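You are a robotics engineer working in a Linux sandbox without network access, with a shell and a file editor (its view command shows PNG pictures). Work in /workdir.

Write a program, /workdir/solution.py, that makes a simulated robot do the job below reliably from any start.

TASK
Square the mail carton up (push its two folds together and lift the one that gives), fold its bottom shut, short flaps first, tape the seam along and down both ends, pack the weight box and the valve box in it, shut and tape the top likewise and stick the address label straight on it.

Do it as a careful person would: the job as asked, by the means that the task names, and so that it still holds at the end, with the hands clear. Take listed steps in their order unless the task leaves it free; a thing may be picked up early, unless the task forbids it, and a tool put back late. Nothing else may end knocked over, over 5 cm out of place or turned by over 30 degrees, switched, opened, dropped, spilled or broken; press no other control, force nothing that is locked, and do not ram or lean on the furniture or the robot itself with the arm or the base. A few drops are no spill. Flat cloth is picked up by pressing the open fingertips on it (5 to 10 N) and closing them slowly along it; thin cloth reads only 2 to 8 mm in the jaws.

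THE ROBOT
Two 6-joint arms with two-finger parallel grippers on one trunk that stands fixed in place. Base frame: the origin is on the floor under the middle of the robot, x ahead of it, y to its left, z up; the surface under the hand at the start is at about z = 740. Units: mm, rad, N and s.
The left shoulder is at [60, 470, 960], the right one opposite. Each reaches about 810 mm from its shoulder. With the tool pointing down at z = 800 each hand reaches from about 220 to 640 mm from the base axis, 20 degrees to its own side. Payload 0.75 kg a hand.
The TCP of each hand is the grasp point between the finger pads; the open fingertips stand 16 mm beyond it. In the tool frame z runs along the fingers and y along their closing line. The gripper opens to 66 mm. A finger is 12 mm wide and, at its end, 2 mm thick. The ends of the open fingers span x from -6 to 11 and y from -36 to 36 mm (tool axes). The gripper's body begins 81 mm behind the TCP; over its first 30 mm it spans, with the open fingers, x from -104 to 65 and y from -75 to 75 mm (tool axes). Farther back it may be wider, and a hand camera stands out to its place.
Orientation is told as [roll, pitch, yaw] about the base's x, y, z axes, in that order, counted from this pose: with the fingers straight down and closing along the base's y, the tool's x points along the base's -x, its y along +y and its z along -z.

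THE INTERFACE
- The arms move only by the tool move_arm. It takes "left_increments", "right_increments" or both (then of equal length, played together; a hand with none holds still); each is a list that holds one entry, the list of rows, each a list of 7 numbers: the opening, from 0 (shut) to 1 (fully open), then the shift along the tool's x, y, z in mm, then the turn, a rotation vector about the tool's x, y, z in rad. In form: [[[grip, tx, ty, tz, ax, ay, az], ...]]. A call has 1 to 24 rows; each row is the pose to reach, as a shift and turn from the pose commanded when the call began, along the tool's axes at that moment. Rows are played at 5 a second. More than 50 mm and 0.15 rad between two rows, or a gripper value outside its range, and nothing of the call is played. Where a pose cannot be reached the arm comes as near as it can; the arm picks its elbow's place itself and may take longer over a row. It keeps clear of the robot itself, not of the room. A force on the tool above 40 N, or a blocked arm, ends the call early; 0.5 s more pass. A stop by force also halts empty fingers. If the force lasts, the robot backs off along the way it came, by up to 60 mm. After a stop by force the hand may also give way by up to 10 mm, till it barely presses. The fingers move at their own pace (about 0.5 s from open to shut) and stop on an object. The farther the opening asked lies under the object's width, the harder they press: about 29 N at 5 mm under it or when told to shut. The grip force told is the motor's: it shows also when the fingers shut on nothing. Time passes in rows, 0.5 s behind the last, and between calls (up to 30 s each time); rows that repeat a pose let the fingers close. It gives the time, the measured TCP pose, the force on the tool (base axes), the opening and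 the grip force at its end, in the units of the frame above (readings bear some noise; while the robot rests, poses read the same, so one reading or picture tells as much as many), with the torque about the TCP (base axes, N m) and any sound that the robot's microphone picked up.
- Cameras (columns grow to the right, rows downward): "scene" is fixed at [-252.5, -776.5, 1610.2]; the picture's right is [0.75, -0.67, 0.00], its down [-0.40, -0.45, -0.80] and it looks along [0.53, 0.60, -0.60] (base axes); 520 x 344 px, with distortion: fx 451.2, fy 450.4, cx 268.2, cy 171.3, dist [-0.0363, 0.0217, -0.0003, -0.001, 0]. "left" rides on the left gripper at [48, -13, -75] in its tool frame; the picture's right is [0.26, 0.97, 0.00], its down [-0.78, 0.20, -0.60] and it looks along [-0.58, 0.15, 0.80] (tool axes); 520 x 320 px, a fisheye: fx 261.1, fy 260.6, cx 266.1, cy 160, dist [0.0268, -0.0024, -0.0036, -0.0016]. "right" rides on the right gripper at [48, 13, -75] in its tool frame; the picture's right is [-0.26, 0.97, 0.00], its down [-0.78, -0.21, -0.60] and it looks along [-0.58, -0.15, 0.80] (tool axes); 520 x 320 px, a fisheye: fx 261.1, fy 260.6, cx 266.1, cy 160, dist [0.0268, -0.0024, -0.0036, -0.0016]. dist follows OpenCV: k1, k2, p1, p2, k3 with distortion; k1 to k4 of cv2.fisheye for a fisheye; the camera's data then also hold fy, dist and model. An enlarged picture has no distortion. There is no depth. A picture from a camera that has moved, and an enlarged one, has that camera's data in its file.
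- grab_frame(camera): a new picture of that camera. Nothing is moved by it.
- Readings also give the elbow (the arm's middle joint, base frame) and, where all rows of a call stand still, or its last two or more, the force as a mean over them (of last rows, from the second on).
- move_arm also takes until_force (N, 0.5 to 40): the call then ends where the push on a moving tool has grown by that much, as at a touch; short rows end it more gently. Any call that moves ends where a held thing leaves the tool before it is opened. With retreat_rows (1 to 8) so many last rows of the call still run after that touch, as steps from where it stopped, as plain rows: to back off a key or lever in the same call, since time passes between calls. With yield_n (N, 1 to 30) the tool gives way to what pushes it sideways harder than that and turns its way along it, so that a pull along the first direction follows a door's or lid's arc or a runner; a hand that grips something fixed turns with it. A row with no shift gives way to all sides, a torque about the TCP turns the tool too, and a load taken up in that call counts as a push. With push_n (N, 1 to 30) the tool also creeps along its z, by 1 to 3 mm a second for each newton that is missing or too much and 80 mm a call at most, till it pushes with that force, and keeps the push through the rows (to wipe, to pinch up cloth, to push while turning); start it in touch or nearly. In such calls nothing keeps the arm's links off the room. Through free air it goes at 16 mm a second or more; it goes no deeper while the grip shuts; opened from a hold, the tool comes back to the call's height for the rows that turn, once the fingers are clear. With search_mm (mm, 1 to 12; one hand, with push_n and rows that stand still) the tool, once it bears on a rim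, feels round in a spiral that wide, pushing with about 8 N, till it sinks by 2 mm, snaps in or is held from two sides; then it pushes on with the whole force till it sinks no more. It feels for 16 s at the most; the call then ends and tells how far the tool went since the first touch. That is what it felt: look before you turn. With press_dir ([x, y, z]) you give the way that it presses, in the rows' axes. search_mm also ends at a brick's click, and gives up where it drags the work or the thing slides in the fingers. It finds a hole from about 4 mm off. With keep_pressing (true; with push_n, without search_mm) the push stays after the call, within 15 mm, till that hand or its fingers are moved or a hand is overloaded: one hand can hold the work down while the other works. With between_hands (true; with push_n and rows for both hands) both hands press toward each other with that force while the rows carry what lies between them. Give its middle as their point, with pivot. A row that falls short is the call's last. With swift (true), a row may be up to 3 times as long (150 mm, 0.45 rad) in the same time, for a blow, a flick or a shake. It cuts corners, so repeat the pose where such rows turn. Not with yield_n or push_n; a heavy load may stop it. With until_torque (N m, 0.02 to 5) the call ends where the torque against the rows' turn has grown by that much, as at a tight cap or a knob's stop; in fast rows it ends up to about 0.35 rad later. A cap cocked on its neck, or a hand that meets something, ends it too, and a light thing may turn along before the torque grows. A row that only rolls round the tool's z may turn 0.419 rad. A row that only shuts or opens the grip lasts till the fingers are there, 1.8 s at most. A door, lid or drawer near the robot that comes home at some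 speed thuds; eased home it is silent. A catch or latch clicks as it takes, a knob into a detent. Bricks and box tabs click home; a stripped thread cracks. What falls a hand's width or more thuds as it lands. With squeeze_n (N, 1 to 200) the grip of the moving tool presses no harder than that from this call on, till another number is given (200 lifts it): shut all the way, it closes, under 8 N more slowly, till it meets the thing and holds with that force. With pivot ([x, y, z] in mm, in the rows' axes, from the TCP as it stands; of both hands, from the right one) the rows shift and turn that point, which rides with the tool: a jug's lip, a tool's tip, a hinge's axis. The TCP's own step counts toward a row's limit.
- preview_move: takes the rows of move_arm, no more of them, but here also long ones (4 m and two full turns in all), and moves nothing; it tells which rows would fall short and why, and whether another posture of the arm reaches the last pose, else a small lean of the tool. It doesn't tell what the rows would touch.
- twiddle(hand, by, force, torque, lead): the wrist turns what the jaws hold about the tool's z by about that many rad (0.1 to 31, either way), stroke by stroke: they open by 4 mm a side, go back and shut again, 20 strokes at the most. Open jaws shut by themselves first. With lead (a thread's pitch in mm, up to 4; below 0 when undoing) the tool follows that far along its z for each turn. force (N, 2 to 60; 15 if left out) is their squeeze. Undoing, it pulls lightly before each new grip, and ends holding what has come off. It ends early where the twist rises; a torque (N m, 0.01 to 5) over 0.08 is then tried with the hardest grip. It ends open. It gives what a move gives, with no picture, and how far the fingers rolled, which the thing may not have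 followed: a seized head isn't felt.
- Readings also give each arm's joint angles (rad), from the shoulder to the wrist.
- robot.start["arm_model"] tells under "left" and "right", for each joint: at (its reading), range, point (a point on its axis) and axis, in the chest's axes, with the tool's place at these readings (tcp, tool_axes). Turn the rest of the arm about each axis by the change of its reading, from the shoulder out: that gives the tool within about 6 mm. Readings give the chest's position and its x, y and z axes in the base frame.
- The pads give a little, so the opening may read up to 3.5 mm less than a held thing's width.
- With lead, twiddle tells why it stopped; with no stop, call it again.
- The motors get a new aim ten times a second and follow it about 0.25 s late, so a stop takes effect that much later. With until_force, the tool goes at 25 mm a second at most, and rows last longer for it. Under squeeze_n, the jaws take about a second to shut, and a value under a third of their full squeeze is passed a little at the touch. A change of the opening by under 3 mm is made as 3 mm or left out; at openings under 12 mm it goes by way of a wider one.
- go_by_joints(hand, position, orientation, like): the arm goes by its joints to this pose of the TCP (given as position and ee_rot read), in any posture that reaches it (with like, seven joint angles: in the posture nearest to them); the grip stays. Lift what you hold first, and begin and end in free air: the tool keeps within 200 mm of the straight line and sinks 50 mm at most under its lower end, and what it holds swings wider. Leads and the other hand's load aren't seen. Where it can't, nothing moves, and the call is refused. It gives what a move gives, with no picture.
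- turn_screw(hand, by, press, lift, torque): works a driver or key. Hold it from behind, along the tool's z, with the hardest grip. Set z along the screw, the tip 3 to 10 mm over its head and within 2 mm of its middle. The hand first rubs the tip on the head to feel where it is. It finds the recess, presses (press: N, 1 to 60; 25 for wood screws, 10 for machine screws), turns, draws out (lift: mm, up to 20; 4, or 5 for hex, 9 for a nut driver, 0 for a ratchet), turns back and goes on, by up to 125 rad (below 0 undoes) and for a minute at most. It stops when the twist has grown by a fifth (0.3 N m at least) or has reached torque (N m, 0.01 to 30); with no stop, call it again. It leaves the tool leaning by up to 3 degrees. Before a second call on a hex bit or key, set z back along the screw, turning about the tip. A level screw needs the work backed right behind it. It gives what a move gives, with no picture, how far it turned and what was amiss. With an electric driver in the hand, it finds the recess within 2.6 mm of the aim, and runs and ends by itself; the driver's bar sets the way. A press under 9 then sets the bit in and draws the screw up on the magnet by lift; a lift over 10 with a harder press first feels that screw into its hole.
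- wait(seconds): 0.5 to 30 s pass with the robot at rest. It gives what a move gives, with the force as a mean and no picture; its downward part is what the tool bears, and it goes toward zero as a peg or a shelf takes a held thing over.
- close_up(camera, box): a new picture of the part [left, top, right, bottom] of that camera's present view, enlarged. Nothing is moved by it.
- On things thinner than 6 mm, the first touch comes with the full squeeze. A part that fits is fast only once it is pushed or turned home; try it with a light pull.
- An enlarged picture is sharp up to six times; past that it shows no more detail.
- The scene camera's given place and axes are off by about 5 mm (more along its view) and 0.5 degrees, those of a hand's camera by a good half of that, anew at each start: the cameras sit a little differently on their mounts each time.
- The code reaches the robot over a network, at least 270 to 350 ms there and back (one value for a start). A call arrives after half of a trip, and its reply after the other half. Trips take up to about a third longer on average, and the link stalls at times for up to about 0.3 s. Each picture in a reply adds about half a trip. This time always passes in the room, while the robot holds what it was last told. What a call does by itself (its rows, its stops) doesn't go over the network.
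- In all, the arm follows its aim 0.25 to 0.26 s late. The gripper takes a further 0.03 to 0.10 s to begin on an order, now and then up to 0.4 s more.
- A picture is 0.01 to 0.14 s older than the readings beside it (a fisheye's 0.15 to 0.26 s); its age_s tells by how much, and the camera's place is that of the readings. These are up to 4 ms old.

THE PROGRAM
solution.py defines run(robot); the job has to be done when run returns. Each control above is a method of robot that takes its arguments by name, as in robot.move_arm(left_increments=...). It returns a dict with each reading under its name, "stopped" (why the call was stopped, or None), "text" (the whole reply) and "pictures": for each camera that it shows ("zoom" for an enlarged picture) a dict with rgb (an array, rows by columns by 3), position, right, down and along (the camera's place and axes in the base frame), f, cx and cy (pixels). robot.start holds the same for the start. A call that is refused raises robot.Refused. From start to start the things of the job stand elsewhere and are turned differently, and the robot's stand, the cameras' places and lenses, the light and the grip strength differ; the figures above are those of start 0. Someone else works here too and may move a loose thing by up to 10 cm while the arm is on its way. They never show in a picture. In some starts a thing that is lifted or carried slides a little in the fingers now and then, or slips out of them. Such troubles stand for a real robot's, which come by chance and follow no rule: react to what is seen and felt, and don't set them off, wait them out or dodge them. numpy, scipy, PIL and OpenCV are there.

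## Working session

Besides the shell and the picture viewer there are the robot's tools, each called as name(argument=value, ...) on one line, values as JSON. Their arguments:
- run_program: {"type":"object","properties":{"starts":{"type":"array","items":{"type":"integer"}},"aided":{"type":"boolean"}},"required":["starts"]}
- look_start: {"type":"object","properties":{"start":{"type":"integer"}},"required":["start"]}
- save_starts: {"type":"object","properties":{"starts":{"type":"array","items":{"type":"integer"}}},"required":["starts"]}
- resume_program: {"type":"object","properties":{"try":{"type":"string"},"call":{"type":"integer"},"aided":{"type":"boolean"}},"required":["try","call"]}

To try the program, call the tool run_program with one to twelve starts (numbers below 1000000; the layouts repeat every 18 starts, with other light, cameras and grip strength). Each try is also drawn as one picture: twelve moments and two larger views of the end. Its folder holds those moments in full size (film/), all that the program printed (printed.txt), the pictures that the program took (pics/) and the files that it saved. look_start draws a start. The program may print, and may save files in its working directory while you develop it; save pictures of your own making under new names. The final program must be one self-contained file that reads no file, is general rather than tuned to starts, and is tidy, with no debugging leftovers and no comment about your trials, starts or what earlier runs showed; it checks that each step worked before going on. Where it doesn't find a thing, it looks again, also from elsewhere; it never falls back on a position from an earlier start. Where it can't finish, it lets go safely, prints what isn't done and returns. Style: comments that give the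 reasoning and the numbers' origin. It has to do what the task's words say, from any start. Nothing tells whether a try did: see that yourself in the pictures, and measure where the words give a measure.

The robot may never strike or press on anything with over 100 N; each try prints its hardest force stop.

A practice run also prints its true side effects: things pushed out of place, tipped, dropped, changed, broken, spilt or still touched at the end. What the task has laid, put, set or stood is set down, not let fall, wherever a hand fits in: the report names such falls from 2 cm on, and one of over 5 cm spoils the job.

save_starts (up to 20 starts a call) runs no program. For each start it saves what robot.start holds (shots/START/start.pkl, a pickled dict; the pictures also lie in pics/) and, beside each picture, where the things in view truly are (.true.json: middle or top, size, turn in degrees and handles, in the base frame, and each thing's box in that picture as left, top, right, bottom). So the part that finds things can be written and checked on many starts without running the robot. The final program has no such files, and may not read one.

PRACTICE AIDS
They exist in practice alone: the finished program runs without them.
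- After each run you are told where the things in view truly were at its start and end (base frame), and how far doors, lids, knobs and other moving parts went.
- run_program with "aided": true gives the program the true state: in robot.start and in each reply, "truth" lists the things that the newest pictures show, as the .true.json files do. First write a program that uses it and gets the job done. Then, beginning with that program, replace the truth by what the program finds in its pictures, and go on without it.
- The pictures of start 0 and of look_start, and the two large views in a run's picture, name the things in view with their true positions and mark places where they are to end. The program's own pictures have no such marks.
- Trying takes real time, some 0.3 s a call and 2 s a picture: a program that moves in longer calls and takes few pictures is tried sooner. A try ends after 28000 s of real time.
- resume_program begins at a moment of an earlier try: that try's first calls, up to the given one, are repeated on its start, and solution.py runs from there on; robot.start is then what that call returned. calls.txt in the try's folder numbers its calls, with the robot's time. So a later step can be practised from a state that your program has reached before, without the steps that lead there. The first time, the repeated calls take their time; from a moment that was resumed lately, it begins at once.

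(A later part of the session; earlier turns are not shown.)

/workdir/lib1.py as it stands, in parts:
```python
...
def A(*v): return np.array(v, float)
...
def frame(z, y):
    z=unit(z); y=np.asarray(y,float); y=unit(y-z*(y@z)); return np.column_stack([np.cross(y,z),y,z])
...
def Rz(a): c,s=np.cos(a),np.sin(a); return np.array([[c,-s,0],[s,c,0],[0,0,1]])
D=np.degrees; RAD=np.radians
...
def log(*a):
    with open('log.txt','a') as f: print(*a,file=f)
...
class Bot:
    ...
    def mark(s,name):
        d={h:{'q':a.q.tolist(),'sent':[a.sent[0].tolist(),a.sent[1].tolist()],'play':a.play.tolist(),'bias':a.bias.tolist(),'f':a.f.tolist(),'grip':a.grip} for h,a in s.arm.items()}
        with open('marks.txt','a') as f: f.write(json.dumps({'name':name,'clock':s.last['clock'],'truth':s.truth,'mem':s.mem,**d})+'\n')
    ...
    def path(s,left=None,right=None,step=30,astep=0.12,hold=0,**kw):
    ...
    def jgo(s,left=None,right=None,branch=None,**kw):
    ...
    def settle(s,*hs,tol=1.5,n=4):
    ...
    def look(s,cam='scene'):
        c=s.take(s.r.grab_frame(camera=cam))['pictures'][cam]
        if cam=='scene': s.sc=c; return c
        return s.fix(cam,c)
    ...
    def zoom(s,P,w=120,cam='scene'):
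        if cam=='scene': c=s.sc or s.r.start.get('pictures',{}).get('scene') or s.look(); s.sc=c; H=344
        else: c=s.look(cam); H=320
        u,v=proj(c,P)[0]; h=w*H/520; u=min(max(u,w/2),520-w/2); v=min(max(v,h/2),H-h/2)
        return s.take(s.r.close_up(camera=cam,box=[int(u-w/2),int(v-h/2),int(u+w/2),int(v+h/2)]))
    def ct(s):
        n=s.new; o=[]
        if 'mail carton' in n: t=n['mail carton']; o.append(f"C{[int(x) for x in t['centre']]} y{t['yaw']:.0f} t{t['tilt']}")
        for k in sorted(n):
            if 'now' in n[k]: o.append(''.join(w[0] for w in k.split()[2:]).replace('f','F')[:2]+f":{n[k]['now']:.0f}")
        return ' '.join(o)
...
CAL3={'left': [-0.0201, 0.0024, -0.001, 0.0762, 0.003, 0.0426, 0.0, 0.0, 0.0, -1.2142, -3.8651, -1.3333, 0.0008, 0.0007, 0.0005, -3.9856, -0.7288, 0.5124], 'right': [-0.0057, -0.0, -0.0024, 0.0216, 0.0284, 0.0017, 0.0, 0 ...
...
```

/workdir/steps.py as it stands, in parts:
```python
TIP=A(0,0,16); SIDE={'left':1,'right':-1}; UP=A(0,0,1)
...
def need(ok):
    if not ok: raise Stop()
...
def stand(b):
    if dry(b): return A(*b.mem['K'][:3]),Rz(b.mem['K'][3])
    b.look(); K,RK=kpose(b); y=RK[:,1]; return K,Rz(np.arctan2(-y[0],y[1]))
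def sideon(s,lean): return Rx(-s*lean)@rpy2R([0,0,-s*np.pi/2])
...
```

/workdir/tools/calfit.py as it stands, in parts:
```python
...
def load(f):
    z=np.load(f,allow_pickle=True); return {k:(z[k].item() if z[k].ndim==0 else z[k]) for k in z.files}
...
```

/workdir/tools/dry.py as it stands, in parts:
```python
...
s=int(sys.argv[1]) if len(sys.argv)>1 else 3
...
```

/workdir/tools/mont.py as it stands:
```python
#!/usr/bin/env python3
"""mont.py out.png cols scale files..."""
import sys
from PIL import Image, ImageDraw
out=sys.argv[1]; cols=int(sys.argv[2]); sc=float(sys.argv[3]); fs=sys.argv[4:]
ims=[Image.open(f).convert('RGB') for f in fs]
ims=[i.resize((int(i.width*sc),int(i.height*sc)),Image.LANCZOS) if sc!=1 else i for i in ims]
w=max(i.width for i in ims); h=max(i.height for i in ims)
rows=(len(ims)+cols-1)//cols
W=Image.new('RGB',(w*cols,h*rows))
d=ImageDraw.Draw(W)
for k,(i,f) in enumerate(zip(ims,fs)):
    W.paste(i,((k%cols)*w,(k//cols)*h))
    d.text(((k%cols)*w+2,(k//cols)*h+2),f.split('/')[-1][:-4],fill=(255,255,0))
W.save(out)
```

View /workdir/runs/063_start3/film.png

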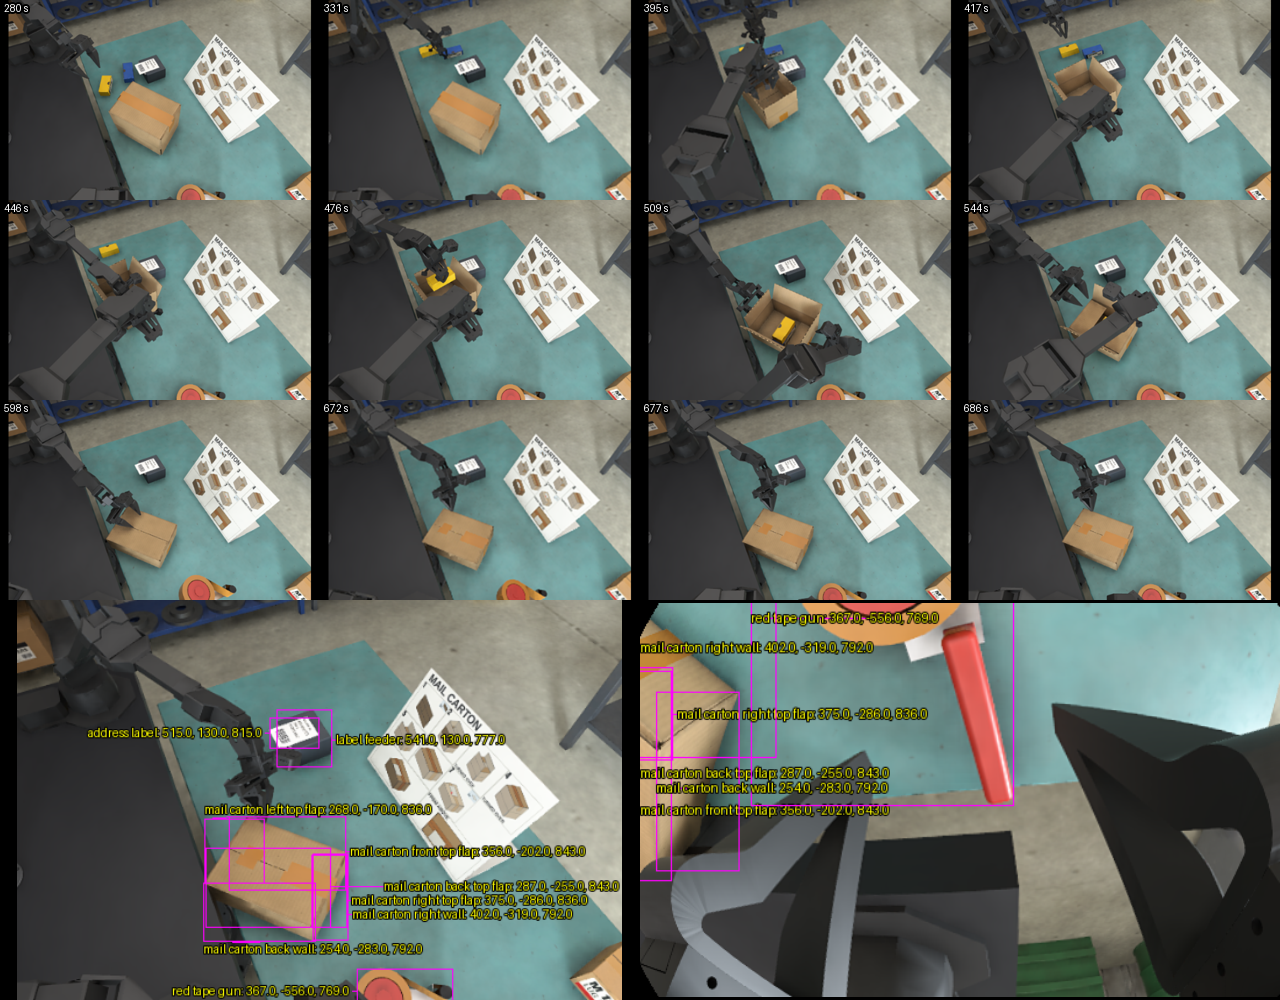

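View /workdir/pics/m.png

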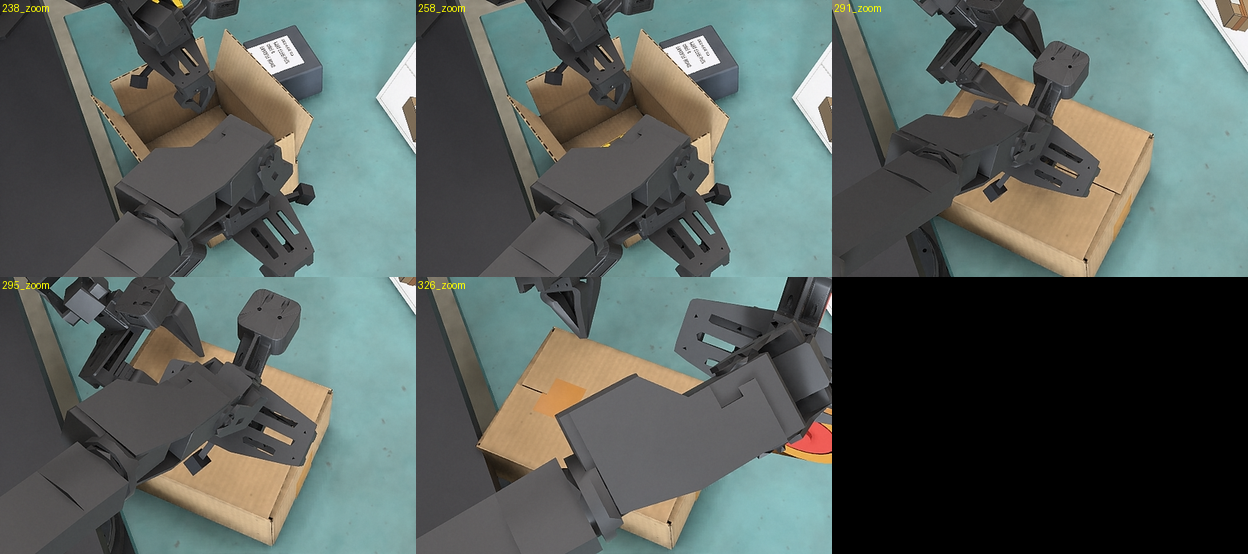

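```bash
cd /workdir && cat runs/058_start3/log.txt | cut -c1-200 | head -50; cat tools/last.sh; ls runs/063_start3/pics | tail -30; tail -5 runs/063_start3/calls.txt | cut -c1-200; ls -la --time-style=full-iso runs/063_start3 runs/062_start3 | head -40
```

```text
SOUND ['heard: rip']
begin
press ro [ -0.2 130.4  46.1] gun c[ 0.5 -3.8 -0.4] h[-93.4 -16.9  -1.1] 22.0
SOUND ['heard: rip']
down ro [  1.  129.5  31.3] gun c[ 0.7 -4.2 -0.6] h[-93.7 -16.7  -1.3] 22.0
SOUND ['heard: rip']
down ro [  0.8 129.5  15.7] gun c[ 1.6 -3.9 -0.3] h[-92.8 -16.3  -0.8] 22.0
down ro [ -0.1 129.2   4.1] gun c[ 0.8 -4.3 -0.6] h[-93.5 -17.1  -0.7] 22.0
down ro [  0.1 129.2 -14.5] gun c[ 0.9 -3.4 -1.2] h[-93.4 -16.2  -1.5] 22.0
cut ro [ -1.7 139.8  -9.2] gun c[ 1.1 -4.1 -0.9] h[-92.5 -15.8  -0.5] 22.0
off ro [ -6.3 158.6  -6.5] gun c[ 1.8 -3.4 -0.7] h[-92.4 -15.9  -0.7] 22.0
SOUND ['heard: snap']
put [371.0, -553.0, 857.0] 9.0 22 [-2.7  1.7 -1. ] 21.7
put [370.0, -555.0, 818.0] 9.0 20 [-0.7 -0.1  0.9] 22.0
put [367.0, -554.0, 790.0] 9.0 8 [-0.6  1.6  0.5] 22.0
put [365.0, -555.0, 771.0] 9.0 1 [-1.   1.7  1.5] 22.0
put [365.0, -556.0, 769.0] 9.0 0
#!/bin/bash
# last.sh [cols scale glob] : log + montage of newest run
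d=$(ls -d /workdir/runs/*/ | sort -V | tail -1); echo $d; cat $d/log.txt 2>/dev/null | cut -c1-220; 
rm -f /workdir/pics/m.png; [ -n "$1" ] && /workdir/tools/mont.py /workdir/pics/m.png $1 $2 $(ls $d/pics/${3:-*zoom}.png | grep -v '/000_'); date
267_scene.json
267_scene.png
269_scene.json
269_scene.png
271_scene.json
271_scene.png
281_scene.json
281_scene.png
291_zoom.json
291_zoom.png
292_scene.json
292_scene.png
295_zoom.json
295_zoom.png
306_scene.json
306_scene.png
307_scene.json
307_scene.png
326_zoom.json
326_zoom.png
331_scene.json
331_scene.png
333_scene.json
333_scene.png
335_scene.json
335_scene.png
337_scene.json
337_scene.png
340_scene.json
340_scene.png
287 679.1 s move_arm
288 679.5 s grab_frame
289 682.5 s move_arm
290 685.4 s move_arm
291 685.8 s grab_frame
runs/062_start3:
total 1472
drwxr-xr-x  4 agent agent    4096 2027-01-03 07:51:48.156897772 +0000 .
drwxr-xr-x 67 agent agent    4096 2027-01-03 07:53:48.392892372 +0000 ..
-rw-r--r--  1 agent agent    3540 1970-01-01 00:00:00.000000000 +0000 calls.txt
-rw-r--r--  1 agent agent   23432 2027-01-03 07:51:26.452018438 +0000 data.jsonl
drwxr-xr-x  2 agent agent    4096 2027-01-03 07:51:48.136897773 +0000 film
-rw-r--r--  1 agent agent 1405156 1970-01-01 00:00:00.000000000 +0000 film.png
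-rw-r--r--  1 agent agent    2343 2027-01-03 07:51:27.128898716 +0000 log.txt
-rw-r--r--  1 agent agent   16178 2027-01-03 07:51:27.128898716 +0000 marks.txt
drwxr-xr-x  2 agent agent    4096 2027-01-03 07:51:27.107650392 +0000 pics
-rw-r--r--  1 agent agent       0 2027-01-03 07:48:34.109247124 +0000 printed.txt
-rw-r--r--  1 agent agent   31519 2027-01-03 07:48:33.827516549 +0000 solution.py

runs/063_start3:
total 1480
drwxr-xr-x  4 agent agent    4096 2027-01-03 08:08:23.580853069 +0000 .
drwxr-xr-x 67 agent agent    4096 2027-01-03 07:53:48.392892372 +0000 ..
-rw-r--r--  1 agent agent    6054 1970-01-01 00:00:00.000000000 +0000 calls.txt
-rw-r--r--  1 agent agent   38840 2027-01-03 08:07:40.152855019 +0000 data.jsonl
drwxr-xr-x  2 agent agent    4096 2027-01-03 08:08:23.556853070 +0000 film
-rw-r--r--  1 agent agent 1372053 1970-01-01 00:00:00.000000000 +0000 film.png
-rw-r--r--  1 agent agent    4211 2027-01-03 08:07:41.512854958 +0000 log.txt
-rw-r--r--  1 agent agent   32570 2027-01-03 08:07:41.512854958 +0000 marks.txt
drwxr-xr-x  2 agent agent    4096 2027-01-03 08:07:41.508002069 +0000 pics
-rw-r--r--  1 agent agent       0 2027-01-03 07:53:48.696063806 +0000 printed.txt
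-rw-r--r--  1 agent agent   33651 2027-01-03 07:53:48.403140329 +0000 solution.py
```

```bash
cd /workdir
python3 - <<'E'
import json,glob
for f in ['shots/3/pics/000_scene.true.json']:
    for t in json.load(open(f)):
        if 'label' in t['name'] or 'gun' in t['name'] or t['name']=='mail carton' or 'inside' in t['name']: print(t)
E
ls shots/3/pics pics | head -60; cat tools/hp.sh; cat tools/mk.py; cat tools/dry.py
```

```text
pics:
m.png
scenes0.png
scenes1.png
scenes2.png

shots/3/pics:
000_left.json
000_left.png
000_left.true.json
000_right.json
000_right.png
000_right.true.json
000_scene.json
000_scene.png
000_scene.true.json
#!/bin/bash
# hp.sh : newest zoom of newest run, brightened and turned upright
d=$(ls -d /workdir/runs/*/ | sort -V | tail -1); f=$(ls $d/pics/*zoom.png | tail -1)
python3 -c "
from PIL import Image
import numpy as np
a=np.array(Image.open('$f').convert('RGB')).astype(float)
Image.fromarray(np.clip(255*(a/255)**.6,0,255).astype('uint8')).rotate(180).save('/workdir/pics/m.png')"
#!/usr/bin/env python3
"""mk.py [try markname] : build solution.py = lib0 + exp (+ state of a mark); prints call number"""
import sys,json,glob
hdr=''
if len(sys.argv)>2:
    d=glob.glob(f'/workdir/runs/{sys.argv[1]}*')[0]
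    m=[json.loads(l) for l in open(d+'/marks.txt')]; m=[x for x in m if x['name']==sys.argv[2]][-1]
    hdr='STATE=%r\n'%m
    calls=[l.split() for l in open(d+'/calls.txt') if l[0].isdigit()]
    c=min((c for c in calls if c[3] not in('close_up','grab_frame')),key=lambda c:abs(float(c[1])-m['clock'])); print(d.split('/')[-1],'call',c)
open('/workdir/solution.py','w').write(open('/workdir/lib1.py').read()+open('/workdir/steps.py').read()+hdr+open('/workdir/exp.py').read())
#!/usr/bin/env python3
"""dry.py [start] : run solution.py against an ideal kinematic robot (no physics) to catch errors"""
import sys,os,pickle,json,runpy,shutil,numpy as np
s=int(sys.argv[1]) if len(sys.argv)>1 else 3
shutil.rmtree('/tmp/dry',ignore_errors=True); os.makedirs('/tmp/dry'); os.chdir('/tmp/dry')
G=runpy.run_path('/workdir/solution.py'); sys.path.insert(0,'/workdir'); import lib1 as L; sys.path.insert(0,'/workdir/tools'); import hand as HD
st=pickle.load(open(f'/workdir/shots/{s}/start.pkl','rb'))
tr={}
for c in ('left','right','scene'): tr.update({t['name']:t for t in json.load(open(f'/workdir/shots/{s}/pics/000_{c}.true.json'))['things']})
if s==3: tr['red tape gun']={'name':'red tape gun','centre':[364,-556,769],'yaw':10,'tilt':0}
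class Rob:
    class Refused(Exception): pass
    def __init__(s):
        s.P={h:(np.array(st[h+'_position']),L.rpy2R(st[h+'_ee_rot'])) for h in L.HANDS}; s.q={h:L.q6(h,st[h+'_joint angles']) for h in L.HANDS}; s.t=0; s.n=0; s.g={'left':1,'right':1}; s.tr=list(tr.values())
        if 'STATE' in G:
            S=G['STATE']; s.tr=list(S['truth'].values())
            for h in L.HANDS: s.P[h]=tuple(map(np.array,S[h]['sent'])); s.q[h]=L.ik(h,*s.P[h],np.array(S[h]['q']))
        s.start=s.rep(); s.start['pictures']=st['pictures']
    def rep(s):
        r={'clock':round(s.t,1),'stopped':None,'text':'','truth':s.tr,'pictures':{**st['pictures'],'zoom':st['pictures']['scene']}}; s.n+=1
        for h in L.HANDS:
            r[h+'_position']=s.P[h][0].tolist(); r[h+'_ee_rot']=L.R2rpy(s.P[h][1]).tolist(); r[h+'_wrist_force']=r[h+'_wrist_torque']=[0,0,0]; r[h+'_finger_gap']=20; r[h+'_grasp_force']=0
            r[h+'_joint angles']=np.insert(s.q[h]*(L.A(-1,1,1,-1,1,-1) if h=='left' else 1),2,0).tolist()
        return r
    def move_arm(s,**k):
        P0=dict(s.P); N=max(len(k[h+'_increments'][0]) for h in L.HANDS if h+'_increments' in k); assert 0<N<=24; worst=(1e9,); sing=(9,)
        for i in range(N):
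            for h in L.HANDS:
                if h+'_increments' in k:
                    w=k[h+'_increments'][0][i]; p,R=P0[h]; s.g[h]=w[0]
                    s.P[h]=(p+R@np.array(w[1:4]),R@L.rv(w[4:])); q=L.ik(h,*s.P[h],s.q[h])
                    if L.margin(q)<0: print('DRY: sent pose out of range',h,s.t)
                    else: s.q[h]=q; sing=min(sing,(round(abs(q[4]),2),h))
            if np.linalg.norm(s.P['left'][0]-s.P['right'][0])<330:
                T={h:(lambda x:(x[0]+np.array(L.CAL3[h][9:12]),x[1],s.g[h]))(L.fk(h,s.q[h]+np.array(L.CAL3[h][:6]))) for h in L.HANDS}
                worst=min(worst,HD.gap(T['left'],T['right']))
        import traceback; ln=[f.lineno for f in traceback.extract_stack() if f.filename.endswith('solution.py')]
        if sing[0]<.2: print('DRY: wrist straight',sing,ln[:3])
        if worst[0]<20:
            import traceback; print('DRY: hands near',worst,[f.lineno for f in traceback.extract_stack() if f.filename.endswith('solution.py')][:2])
        s.t+=N*.2+.9; return s.rep()
    def grab_frame(s,**k): return s.rep()
    def close_up(s,**k): return s.rep()
    def wait(s,**k): return s.rep()
r=Rob()
try: G['run'](r); print('dry ok: %d calls %.0f s'%(r.n,r.t))
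except Exception:
    import traceback; print(''.join(traceback.format_exc().splitlines(True)[-7:])[-900:]); os.system('tail -3 log.txt | cut -c1-250')
if os.path.exists('log.txt'): os.system('grep -a UNREACH log.txt | head -3| cut -c1-250')Traceback (most recent call last):
  File "<stdin>", line 4, in <module>
TypeError: string indices must be integers, not 'str'
```

```bash
cd /workdir && python3 - <<'E'
import json,glob
for f in ['shots/3/pics/000_scene.true.json']:
    j=json.load(open(f)); print([k for k in j])
    for t in j['things']:
        if 'label' in t['name'] or 'gun' in t['name'] or t['name']=='mail carton' or 'inside' in t['name'] or 'box' in t['name']: print(t)
import pickle
st=pickle.load(open('shots/3/start.pkl','rb')); print(st.keys()); print(st['text'][:1500])
E
cat tools/hand.py; python3 - <<'E'
import json,glob,numpy as np
for s in range(18):
    tr={}
    for c in ('left','right','scene'): tr.update({t['name']:t for t in json.load(open(f'/workdir/shots/{s}/pics/000_{c}.true.json'))['things']})
    o=[]
    for k in ('mail carton','weight box','valve box','address label','label feeder','red tape gun'):
        t=tr.get(k); o.append('%4d %4d %4d'%(t['centre'][0],t['centre'][1],t['yaw']) if t else ' '*14)
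    print('%2d'%s,' | '.join(o))
E
```

```text
['time_s', 'things']
{'name': 'mail carton', 'centre': [390.0, -115.0, 742.0], 'size': [240.0, 101.0, 4.0], 'yaw': -90.0, 'tilt': 0, 'foot_top_z': [740.0, 743.0]}
{'name': 'weight box', 'centre': [420.0, 183.0, 758.0], 'size': [120.0, 55.0, 36.0], 'yaw': -107.0, 'tilt': 0, 'foot_top_z': [740.0, 776.0], 'box': [196, 107, 217, 143]}
{'name': 'mail carton inside', 'top': [345.0, -115.0, 828.0], 'size': [228.0, 158.0], 'yaw': -90.0}
{'name': 'valve box', 'centre': [277.0, 147.0, 760.0], 'size': [110.0, 52.0, 40.0], 'yaw': 64.0, 'tilt': 0, 'foot_top_z': [740.0, 780.0], 'box': [154, 144, 176, 165]}
{'name': 'address label', 'centre': [515.0, 130.0, 815.0], 'size': [76.0, 114.0, 0.0], 'yaw': -90.0, 'tilt': 0, 'foot_top_z': [814.0, 816.0], 'box': [217, 101, 259, 128]}
{'name': 'label feeder', 'centre': [541.0, 130.0, 777.0], 'size': [120.0, 118.0, 75.0], 'yaw': -90.0, 'tilt': 0, 'foot_top_z': [740.0, 815.0], 'box': [223, 94, 270, 143]}
dict_keys(['stopped', 'text', 'clock', 'left_position', 'left_ee_rot', 'left_wrist_force', 'left_wrist_torque', 'left_finger_gap', 'left_grasp_force', 'left_joint angles', 'left_elbow', 'right_position', 'right_ee_rot', 'right_wrist_force', 'right_wrist_torque', 'right_finger_gap', 'right_grasp_force', 'right_joint angles', 'right_elbow', 'chest position', 'chest axes', 'pictures', 'arm_model'])
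clock: 0.0
left_position: [324.8, 141.5, 1024.8]
left_ee_rot: [0.01, 0.009, 0.0]
left_wrist_force: [1.3, 0.0, -0.3]
left_wrist_torque: [0.03, 0.01, -0.05]
left_finger_gap: 66.1
left_grasp_force: 0.1
left_joint angles: [0.892, 0.225, 0.0, 1.395, 0.0, 1.536, 0.892]
left_elbow: [138.9, 372.8, 1239.2]
right_position: [274.8, -92.7, 1068.3]
right_ee_rot: [-0.014, 0.009, 0.0]
right_wrist_force: [0.0, 0.5, -0.8]
right_wrist_torque: [0.01, -0.02, 0.03]
right_finger_gap: 66.1
right_grasp_force: 0.0
right_joint angles: [1.052, 0.279, 0.0, 1.171, 0.0, 1.709, 1.052]
right_elbow: [129.1, -347.9, 1232.1]
chest position: [-0.0, -0.0, 960.0]
chest axes: [[1.0, -0.0002, 0.0], [0.0002, 1.0, 0.0], [0.0, 0.0, 1.0]]
import numpy as np, itertools
def boxes(h,g):
    w=33*g; s=-13 if h=='left' else 13; B=[]
    for sg in (1,-1):
        for z0,z1,x,t in ((16,-15,7,10),(-15,-50,14,24),(-50,-81,20,38)):
            B.append(('finger',[-x,min(sg*w,sg*(w+t)),z1],[x,max(sg*w,sg*(w+t)),z0]))
    B+=[('rail',[-25,-75,-111],[25,75,-81]),('housing',[-104,-22,-135],[-25,22,-85]),('cam',[25,s-9,-100],[62,s+9,-66]),('body',[-32,-32,-230],[32,32,-111])]
    return [(n,np.array(a,float),np.array(b,float)) for n,a,b in B]
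def pts(a,b,d=10):
    ax=[np.linspace(a[i],b[i],max(2,int((b[i]-a[i])/d)+1)) for i in range(3)]
    P=np.array(list(itertools.product(*ax))); m=((P==a)|(P==b)).sum(1)>=1; return P[m]
def sd(P,a,b):
    d=np.maximum(a-P,P-b); return np.linalg.norm(np.maximum(d,0),axis=1)+np.minimum(d.max(1),0)
_c={}
def cloud(h,g):
    k=(h,round(g,1))
    if k not in _c: _c[k]=[(n,pts(a,b)) for n,a,b in boxes(h,k[1])]
    return _c[k]
def gap(l,r):
    """l,r=(p,R,g) -> (distance, names)"""
    best=(1e9,)
    for n,P in cloud('left',l[2]):
        Q=(l[0]+P@l[1].T-r[0])@r[1]
        for m,a,b in boxes('right',r[2]): best=min(best,(round(sd(Q,a,b).min()),n,m))
    return best
 0  361  -46  -85 |  398  185  102 |  276  158 -118 |  548  103  -57 |  570  117  -57 |               
 1  390 -115  -90 |  392  224  154 |  342   80  106 |  515  130  -90 |  541  130  -90 |               
 2  390 -115  -90 |  400   64   26 |  287   93  -92 |  515  130  -90 |  541  130  -90 |               
 3  390 -115  -90 |  420  183 -107 |  277  147   64 |  515  130  -90 |  541  130  -90 |               
 4                |  406  116   19 |  373  236  -99 |  615  180  -90 |                |               
 5  380  -94  -75 |  400  222 -134 |  362  101  174 |  637  123 -117 |  660  111 -117 |               
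 6  390 -215  -90 |  355   58   87 |  280   20  -86 |  515   30  -90 |  541   30  -90 |               
 7  413 -110  -93 |  408  106   16 |  266   86  -86 |  528  152  -94 |  554  150  -94 |               
 8  442 -198  -65 |  445   63  -62 |  324   25  -70 |  585   51  -75 |  610   58  -75 |               
 9  372 -240  -91 |  263  119  -79 |  293  -25   91 |  487    9  -58 |  509   23  -58 |  463 -683   19
10                |  363   66   84 |  259  -11  -98 |  487   87  -77 |  512   92  -77 |               
11  374 -161  -71 |  400  108 -105 |  284   93  -54 |  502  153  -82 |                |               
12                |  445  105 -110 |  322   81  -76 |  576  209  -75 |  602  215  -75 |               
13  414   18 -109 |  336  238  -97 |  222  144  -97 |  439  237  -67 |  463  247  -67 |  337 -403   17
14  474  -75  -88 |  413  220  -70 |  265   31  -89 |  541  166 -106 |  566  159 -106 |               
15  440  -15  -90 |  448  301  141 |  328  313  105 |  565  230  -90 |  591  230  -90 |               
16  447 -146  -59 |  490  116   75 |  373  102  -76 |  654  144  -92 |  680  143  -92 |               
17  381 -145  -53 |  376   64   58 |  257   77  102 |  541   78  -89 |  567   79  -89 |  477 -543   37
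```

```bash
cd /workdir && cat > exp.py <<'E'
def lab(b,tag):
    t=b.new.get('address label',{}); f=b.new.get('label feeder',{}); log(tag,t.get('centre'),t.get('size'),t.get('yaw'),t.get('tilt'),t.get('foot_top_z'),'F',f.get('centre'),f.get('yaw'),'L',b.L.p,b.L.F,b.L.gap)
def run(robot):
    b=Bot(robot,CAL3)
    try:
        t=b.truth['address label']; C=A(*t['centre']); S=Rz(RAD(t['yaw']+90)); th=.3
        R=S@frame(A(np.cos(th),0,-np.sin(th)),A(0,0,-1)); E=C+S@A(-57,0,0)
        at=lambda x,z,g:(E+S@A(x,0,z)-R@TIP,R,g)
        need(b.path(left=[(A(330,150,1000),None,.4)],right=[(A(300,-500,1000),None,0)]))
        need(b.jgo(left=at(-40,60,.4))); log(D(b.L.q)); need(b.path(left=[at(-20,2,.4)],step=15)); b.settle('left'); b.look('left'); b.zoom(E,90); lab(b,'before')
        need(b.path(left=[at(19,-3,.4)],step=5)); b.zoom(E,90); lab(b,'around'); b.mark('around')
        need(b.path(left=[at(19,-3,0)],hold=4,squeeze_n=200)); b.zoom(E,90); lab(b,'shut')
        for x,z in ((16,5),(10,15),(0,30),(-20,60),(-60,100)):
            need(b.path(left=[at(x,z,0)],step=4)); b.zoom(E+A(20,0,z/2),110); lab(b,(x,z))
        b.look('left'); b.mark('peeled')
    except Stop: log('stop')
E
tools/mk.py 063 gunback && tools/dry.py
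```

```text
063_start3 call ['290', '685.4', 's', 'move_arm']
DRY: wrist straight (np.float64(0.02), 'left') [433, 179, 141]
dry ok: 25 calls 30 s
```

resume_program(try="063_start3", call=290, aided=true)

```text
start 3: the program ran to its end; ended at 718 s after 23 calls; force stops 0; side effects: mo label is still touched; mo carton back is still touched; picture: runs/064_start3/film.png
truly, at the start (base frame, mm): mail carton middle [390.0, -115.0, 742.0], turned -90.0 degrees; weight box middle [420.0, 183.0, 758.0], turned -107.0 degrees; mail carton inside top [345.0, -115.0, 828.0], turned -90.0 degrees; valve box middle [277.0, 147.0, 760.0], turned 64.0 degrees; address label middle [515.0, 130.0, 815.0], turned -90.0 degrees; mail carton left bottom flap middle [300.0, -80.0, 749.0], turned to 0.0 degrees (shut 90.0, open 0.0); label feeder middle [541.0, 130.0, 777.0], turned -90.0 degrees; mail carton front bottom flap middle [296.0, -115.0, 742.0], turned to 0.0 degrees (shut 90.0, open 0.0); mail carton left wall middle [390.0, -80.0, 749.0], turned to 2.0 degrees (shut 90.0, open 0.0); mail carton back bottom flap middle [296.0, -285.0, 752.0], turned to 0.0 degrees (shut 90.0, open 0.0); mail carton left top flap middle [480.0, -80.0, 749.0], turned to 0.0 degrees (shut 90.0, open 0.0); mail carton back wall middle [390.0, -285.0, 752.0], turned to 178.0 degrees (shut 90.0, open 0.0); mail carton front top flap middle [484.0, -115.0, 742.0], turned to 0.0 degrees (shut 90.0, open 0.0); mail carton back top flap middle [484.0, -285.0, 752.0], turned to 0.0 degrees (shut 90.0, open 0.0)
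truly, at the end (base frame, mm): mail carton middle [389.0, -174.0, 792.0], turned -50.0 degrees; valve box middle [315.0, -235.0, 799.0], turned -141.0 degrees; address label middle [427.0, 133.0, 894.0], turned -90.0 degrees; label feeder middle [541.0, 130.0, 777.0], turned -90.0 degrees; red tape gun middle [357.0, -557.0, 769.0], turned 8.0 degrees; mail carton right top flap middle [373.0, -287.0, 836.0], turned to 94.0 degrees (shut 90.0, open 0.0); mail carton back top flap middle [285.0, -255.0, 853.0], turned to 77.1 degrees (shut 90.0, open 0.0); mail carton right wall middle [400.0, -321.0, 792.0], turned to 92.0 degrees (shut 90.0, open 0.0); mail carton back wall middle [253.0, -282.0, 792.0], turned to 88.0 degrees (shut 90.0, open 0.0); mail carton left top flap middle [269.0, -169.0, 836.0], turned to 94.3 degrees (shut 90.0, open 0.0); mail carton front top flap middle [357.0, -202.0, 851.0], turned to 78.9 degrees (shut 90.0, open 0.0)
truly, parts that move: mail carton left bottom flap turns from 90 (shut) to 0 (open) degrees: 0 at the start, 0 to 91.1 on the way, 90.4 at the end; mail carton front bottom flap turns from 90 (shut) to 0 (open) degrees: 0 at the start, 0 to 90.3 on the way, 90 at the end; mail carton left wall turns from 90 (shut) to 0 (open) degrees: 2 at the start, 2 to 92.1 on the way, 92 at the end; mail carton back bottom flap turns from 90 (shut) to 0 (open) degrees: 0 at the start, 0 to 90.3 on the way, 90 at the end; mail carton left top flap turns from 90 (shut) to 0 (open) degrees: 0 at the start, 0 to 154.6 on the way, 94.3 at the end; mail carton back wall turns from 90 (shut) to 0 (open) degrees: 178 at the start, 87.9 to 178 on the way, 88 at the end; mail carton front top flap turns from 90 (shut) to 0 (open) degrees: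 0 at the start, -55.8 to 90.4 on the way, 78.9 at the end; mail carton back top flap turns from 90 (shut) to 0 (open) degrees: 0 at the start, -20.2 to 90.5 on the way, 77.1 at the end
```

```bash
cd /workdir && tools/last.sh 3 0.8
```

```text
/workdir/runs/064_start3/
[-64.4  30.  116.2 -83.7 -62.4 -57.5]
before [515.0, 130.0, 815.0] [76.0, 114.0, 0.0] -90.0 0 [814.0, 816.0] F [541.0, 130.0, 777.0] -90.0 L [423.  129.8 820.9] [-0.6  0.9 -5. ] 25.9
around [515.0, 130.0, 815.0] [76.0, 114.0, 0.0] -90.0 0 [814.0, 816.0] F [541.0, 130.0, 777.0] -90.0 L [462.  129.  817.1] [-4.6  5.6  3.3] 25.9
shut [516.0, 130.0, 820.0] [76.0, 114.0, 0.0] -90.0 0 [815.0, 825.0] F [541.0, 130.0, 777.0] -90.0 L [463.7 127.9 822.3] [-11.6  10.2  14.3] 0.0
(16, 5) [511.0, 132.0, 821.0] [76.0, 114.0, 0.0] -90.0 1 [815.0, 827.0] F [541.0, 130.0, 777.0] -90.0 L [458.9 129.9 824.5] [ 6.1 -6.2 -7.3] 0.0
(10, 15) [505.0, 131.0, 825.0] [76.0, 114.0, 0.0] -90.0 10 [815.0, 835.0] F [541.0, 130.0, 777.0] -90.0 L [452.9 130.  832.3] [ 4.2 -5.7 -6.7] 0.0
(0, 30) [493.0, 132.0, 833.0] [76.0, 114.0, 0.0] -90.0 20 [815.0, 851.0] F [541.0, 130.0, 777.0] -90.0 L [442.6 130.5 848. ] [ 3.7 -6.  -6.4] 0.0
(-20, 60) [468.0, 133.0, 855.0] [76.0, 114.0, 0.0] -89.0 32 [827.0, 882.0] F [541.0, 130.0, 777.0] -90.0 L [422.5 131.  879.5] [ 3.4 -6.1 -5.1] 0.0
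(-60, 100) [427.0, 133.0, 894.0] [76.0, 114.0, 0.0] -90.0 32 [866.0, 921.0] F [541.0, 130.0, 777.0] -90.0 L [381.6 130.8 918.3] [ 4.6 -6.5 -5.4] 0.0
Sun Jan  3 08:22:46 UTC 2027
```

View /workdir/pics/m.png

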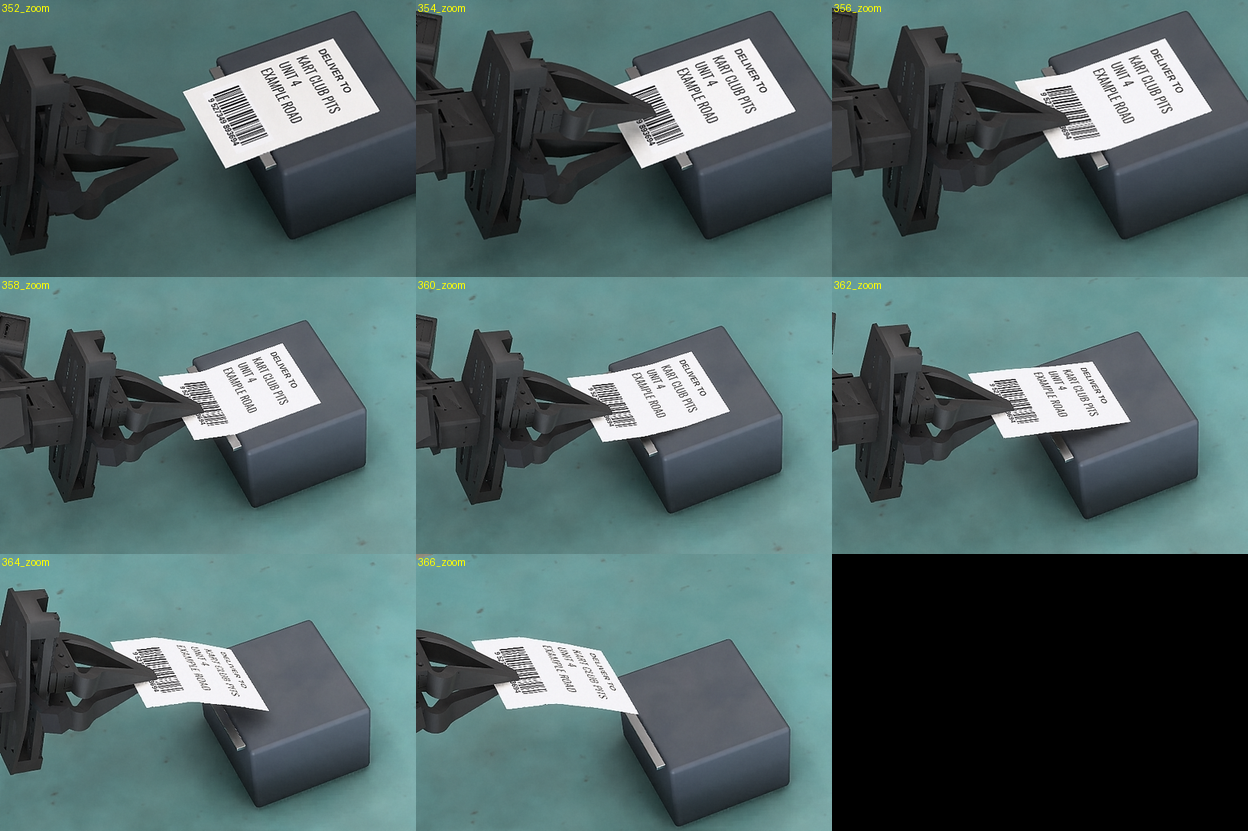

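View /workdir/runs/064_start3/film.png

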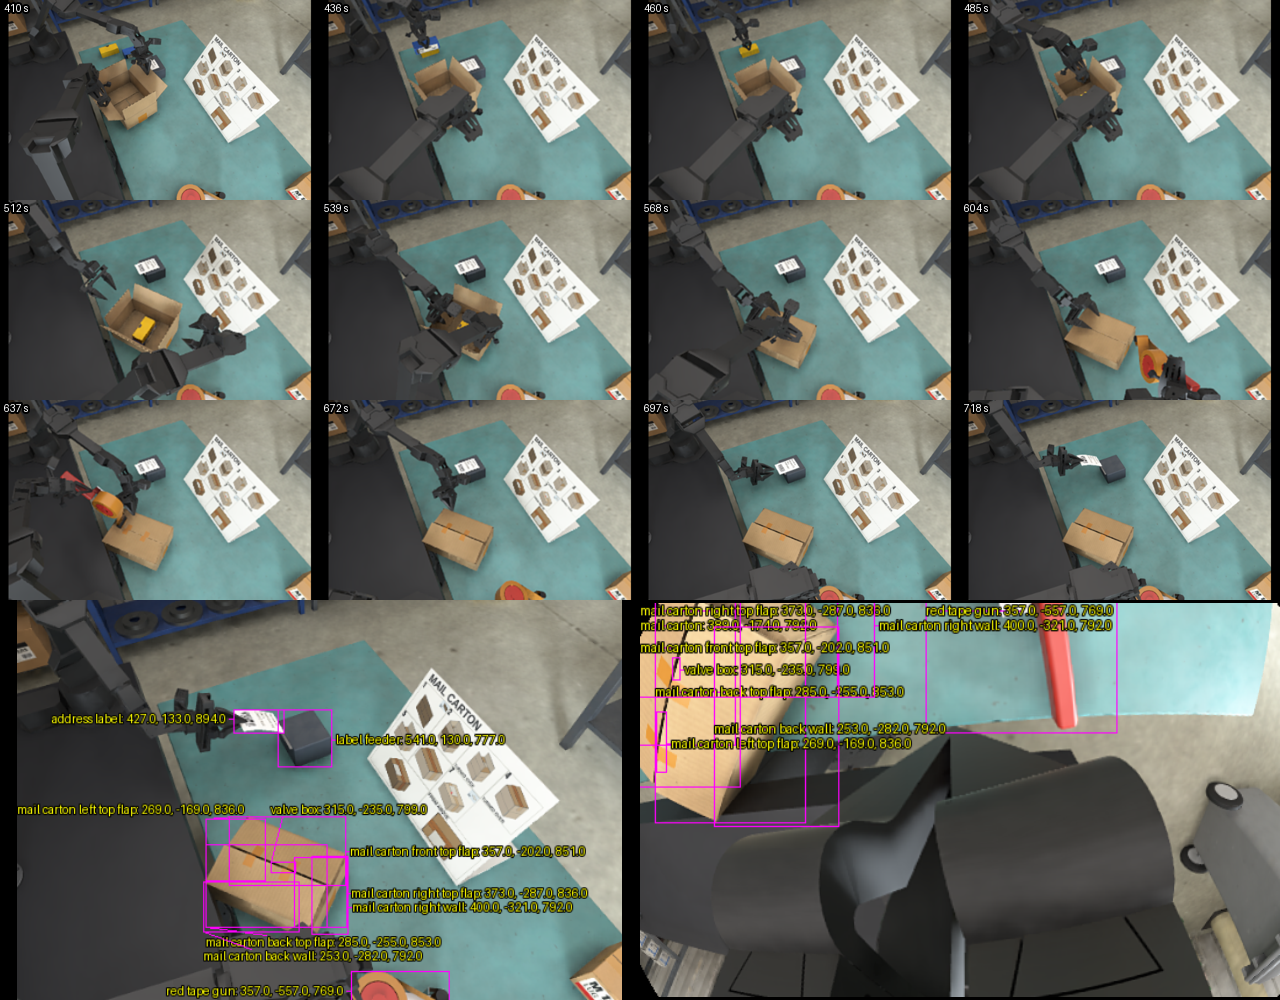

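```bash
cd /workdir
cat > exp.py <<'E'
def lab(b,tag):
    t=b.new.get('address label',{}); f=b.new.get('label feeder',{}); log(tag,t.get('centre'),t.get('yaw'),t.get('tilt'),t.get('foot_top_z'),'L',b.L.p,b.L.gap,'R',b.Rt.p,b.Rt.F,b.ct()[20:])
def run(robot):
    b=Bot(robot,CAL3)
    try:
        t=b.truth['address label']; C=A(*t['centre']); S=Rz(RAD(t['yaw']+90)); th=.3
        R=S@frame(A(np.cos(th),0,-np.sin(th)),A(0,0,-1)); E=C+S@A(-57,0,0)
        at=lambda x,z,g:(E+S@A(x,0,z)-R@TIP,R,g)
        need(b.path(left=[(A(330,150,1000),None,.4)],right=[(A(300,-500,1000),None,0)]))
        need(b.jgo(left=at(-40,60,.4))); need(b.path(left=[at(-20,2,.4)],step=15)); b.settle('left')
        need(b.path(left=[at(19,-3,.4)],step=5))
        need(b.path(left=[at(19,-3,0)],hold=4,squeeze_n=200))
        need(b.path(left=[at(x,z,0) for x,z in ((16,5),(10,15),(0,30),(-20,60),(-60,130))],step=8))
        K,S=stand(b); X=42; Y0=-40; th=.45; Z=60
        R=S@frame(A(0,-np.cos(th),-np.sin(th)),A(0,0,-1))
        at=lambda y,z,g=0:(K+S@A(X,Y0+y,Z+z)-R@TIP,R,g)
        Rr=S@sideon(-1,.5); pr=lambda y,z,F=0:(K+S@A(X,Y0+y,52.7+z)-Rr@TIP,Rr,.5,A(0,0,-F))
        def see(tag): b.zoom(K+S@A(X,Y0+70,70),130); lab(b,tag)
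        need(b.path(left=[at(70,110)])); b.settle('left'); see('above'); b.look('left')
        for y,z in ((70,62),(78,50),(88,30),(93,12)):
            need(b.path(left=[at(y,z)],step=5)); see((y,z))
        need(b.jgo(right=pr(19,80)[:3])); need(b.path(right=[pr(19,15),pr(19,0),pr(19,0,8)],step=10)); need(b.path(right=[pr(57,0,8)],left=[at(93,3)],step=6)); see('pressed')
        need(b.path(left=[at(93,8,.2)],hold=2)); see('open')
        need(b.path(left=[at(130,22,.2)],step=5)); see('out')
        need(b.path(left=[at(200,90,.2)],step=15))
        need(b.path(right=[pr(100,0,8)],step=6)); see('wiped')
        need(b.path(right=[pr(100,0),pr(100,60),(A(330,-500,1000),Rr,.5)])); see('end')
    except Stop: log('stop')
E
tools/mk.py 063 gunback && tools/dry.py
```

```text
063_start3 call ['290', '685.4', 's', 'move_arm']
DRY: wrist straight (np.float64(0.02), 'left') [433, 179, 141]
DRY: wrist straight (np.float64(0.1), 'left') [442, 169, 141]
DRY: wrist straight (np.float64(0.11), 'left') [442, 191, 141]
DRY: wrist straight (np.float64(0.1), 'left') [442, 191, 141]
DRY: wrist straight (np.float64(0.11), 'left') [442, 191, 141]
DRY: wrist straight (np.float64(0.1), 'left') [442, 191, 141]
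DRY: wrist straight (np.float64(0.09), 'left') [444, 169, 141]
DRY: wrist straight (np.float64(0.12), 'left') [444, 169, 141]
DRY: wrist straight (np.float64(0.16), 'left') [444, 169, 141]
dry ok: 41 calls 74 s
```

resume_program(try="063_start3", call=290, aided=true)

```text
start 3: the program ran to its end; ended at 761 s after 37 calls; force stops 0; side effects: mo carton back is still touched; picture: runs/065_start3/film.png
truly, at the start (base frame, mm): mail carton middle [390.0, -115.0, 742.0], turned -90.0 degrees; weight box middle [420.0, 183.0, 758.0], turned -107.0 degrees; mail carton inside top [345.0, -115.0, 828.0], turned -90.0 degrees; valve box middle [277.0, 147.0, 760.0], turned 64.0 degrees; address label middle [515.0, 130.0, 815.0], turned -90.0 degrees; mail carton left bottom flap middle [300.0, -80.0, 749.0], turned to 0.0 degrees (shut 90.0, open 0.0); label feeder middle [541.0, 130.0, 777.0], turned -90.0 degrees; mail carton front bottom flap middle [296.0, -115.0, 742.0], turned to 0.0 degrees (shut 90.0, open 0.0); mail carton left wall middle [390.0, -80.0, 749.0], turned to 2.0 degrees (shut 90.0, open 0.0); mail carton back bottom flap middle [296.0, -285.0, 752.0], turned to 0.0 degrees (shut 90.0, open 0.0); mail carton left top flap middle [480.0, -80.0, 749.0], turned to 0.0 degrees (shut 90.0, open 0.0); mail carton back wall middle [390.0, -285.0, 752.0], turned to 178.0 degrees (shut 90.0, open 0.0); mail carton front top flap middle [484.0, -115.0, 742.0], turned to 0.0 degrees (shut 90.0, open 0.0); mail carton back top flap middle [484.0, -285.0, 752.0], turned to 0.0 degrees (shut 90.0, open 0.0)
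truly, at the end (base frame, mm): mail carton middle [388.0, -168.0, 792.0], turned -48.0 degrees; mail carton inside top [324.0, -226.0, 748.0], turned -48.0 degrees; valve box middle [316.0, -231.0, 799.0], turned -140.0 degrees; address label middle [342.0, -179.0, 853.0], turned -138.0 degrees; mail carton left top flap middle [268.0, -167.0, 836.0], turned to 94.3 degrees (shut 90.0, open 0.0); mail carton left wall middle [240.0, -134.0, 792.0], turned to 92.0 degrees (shut 90.0, open 0.0); mail carton front top flap middle [357.0, -197.0, 851.0], turned to 79.0 degrees (shut 90.0, open 0.0); mail carton back top flap middle [286.0, -252.0, 853.0], turned to 77.0 degrees (shut 90.0, open 0.0); mail carton left bottom flap middle [268.0, -167.0, 746.0], turned to 90.3 degrees (shut 90.0, open 0.0); red tape gun middle [357.0, -557.0, 769.0], turned 8.0 degrees; mail carton back wall middle [255.0, -280.0, 792.0], turned to 88.0 degrees (shut 90.0, open 0.0); mail carton right top flap middle [375.0, -282.0, 836.0], turned to 94.0 degrees (shut 90.0, open 0.0); mail carton right wall middle [403.0, -315.0, 792.0], turned to 92.0 degrees (shut 90.0, open 0.0); mail carton right bottom flap middle [375.0, -282.0, 746.0], turned to 90.4 degrees (shut 90.0, open 0.0); label feeder middle [541.0, 130.0, 777.0], turned -90.0 degrees
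truly, parts that move: mail carton left bottom flap turns from 90 (shut) to 0 (open) degrees: 0 at the start, 0 to 90.4 on the way, 90.3 at the end; mail carton front bottom flap turns from 90 (shut) to 0 (open) degrees: 0 at the start, 0 to 0 on the way, 0 at the end; mail carton left wall turns from 90 (shut) to 0 (open) degrees: 2 at the start, 2 to 92 on the way, 92 at the end; mail carton back bottom flap turns from 90 (shut) to 0 (open) degrees: 0 at the start, 0 to 90 on the way, 90 at the end; mail carton left top flap turns from 90 (shut) to 0 (open) degrees: 0 at the start, 0 to 94.3 on the way, 94.3 at the end; mail carton back wall turns from 90 (shut) to 0 (open) degrees: 178 at the start, 88 to 178 on the way, 88 at the end; mail carton front top flap turns from 90 (shut) to 0 (open) degrees: 0 at the start, 0 to 90.4 on the way, 79 at the end; mail carton back top flap turns from 90 (shut) to 0 (open) degrees: 0 at the start, 0 to 77.1 on the way, 77 at the end
```

```bash
cd /workdir && tools/last.sh 4 0.62
```

```text
/workdir/runs/065_start3/
above [354.0, -198.0, 936.0] -139.0 40 [903.0, 970.0] L [ 325.4 -167.3  968.6] 0.0 R [ 298.9 -500.9  999.7] [ 0.1  0.1 -5.5] 50 t90 bb:90 bt:77 bw:88 Ft:79 lb:90 lt:94 lw:92 rt:94 rw:92
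(70, 62) [354.0, -199.0, 891.0] -140.0 35 [860.0, 922.0] L [ 324.5 -166.9  921.4] 0.0 R [ 298.9 -500.9  999.7] [ 0.3 -1.4 -5.4] 50 t90 bb:90 bt:77 bw:88 Ft:79 lb:90 lt:94 lw:92 rb:90 rt:94 rw:92
(78, 50) [351.0, -195.0, 884.0] -140.0 28 [858.0, 910.0] L [ 319.3 -160.2  908. ] 0.0 R [ 298.9 -500.9  999.7] [-0.2 -1.1 -5.5] 50 t90 bb:90 bt:77 bw:88 Ft:79 lb:90 lt:94 lw:92 rb:90 rt:94 rw:92
(88, 30) [345.0, -190.0, 875.0] -140.0 19 [856.0, 894.0] L [ 311.4 -153.   892.7] 0.0 R [ 298.9 -500.9  999.7] [ 0.2  0.1 -5. ] 50 t90 bb:90 bt:77 bw:88 Ft:79 lb:90 lt:94 lw:92 rb:90 rt:94 rw:92
(93, 12) [343.0, -187.0, 867.0] -140.0 6 [855.0, 878.0] L [ 309.  -149.7  874.6] 0.0 R [ 298.9 -500.9  999.7] [ 0.1 -0.2 -5.3] 50 t90 bb:90 bt:77 bw:88 Ft:79 lb:90 lt:94 lw:92 rb:90 rt:94 rw:92
pressed [342.0, -187.0, 855.0] -140.0 6 [844.0, 866.0] L [ 308.2 -148.6  863. ] 0.0 R [ 351.7 -199.7  865.1] [10.7 -2.3  9.7] 50 t90 bb:90 bt:77 bw:88 Ft:90 lt:94 lw:92 rb:90 rt:94 rw:92
open [342.0, -185.0, 853.0] -140.0 5 [844.0, 861.0] L [ 307.6 -148.5  865.5] 12.9 R [ 350.8 -197.8  865. ] [10.1 -0.1  8.2] 49 t90 bb:90 bt:77 bw:88 Ft:90 lt:94 lw:92 rb:90 rt:94 rw:92
out [341.0, -184.0, 846.0] -140.0 4 [844.0, 848.0] L [ 286.2 -119.8  880.9] 12.9 R [ 350.7 -197.8  865. ] [ 9.9 -0.5  8.6] 49 t90 bb:90 bt:77 bw:88 Ft:90 lt:94 lw:92 rb:90 rt:94 rw:92
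wiped [340.0, -180.0, 845.0] -138.0 0 [844.0, 846.0] L [240.3 -65.8 949.6] 12.9 R [ 322.3 -165.1  864.9] [9.7 1.2 9.8] 48 t90 bb:90 bt:77 bw:88 Ft:90 lt:94 lw:92 rb:90 rt:94 rw:92
end [342.0, -179.0, 853.0] -138.0 11 [846.0, 861.0] L [240.3 -65.8 949.6] 12.9 R [ 327.8 -499.  1000.8] [-8.2  2.7 -2.9] 48 t90 bb:90 bt:77 bw:88 Ft:79 lb:90 lt:94 lw:92 rb:90 rt:94 rw:92
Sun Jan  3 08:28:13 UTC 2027
```

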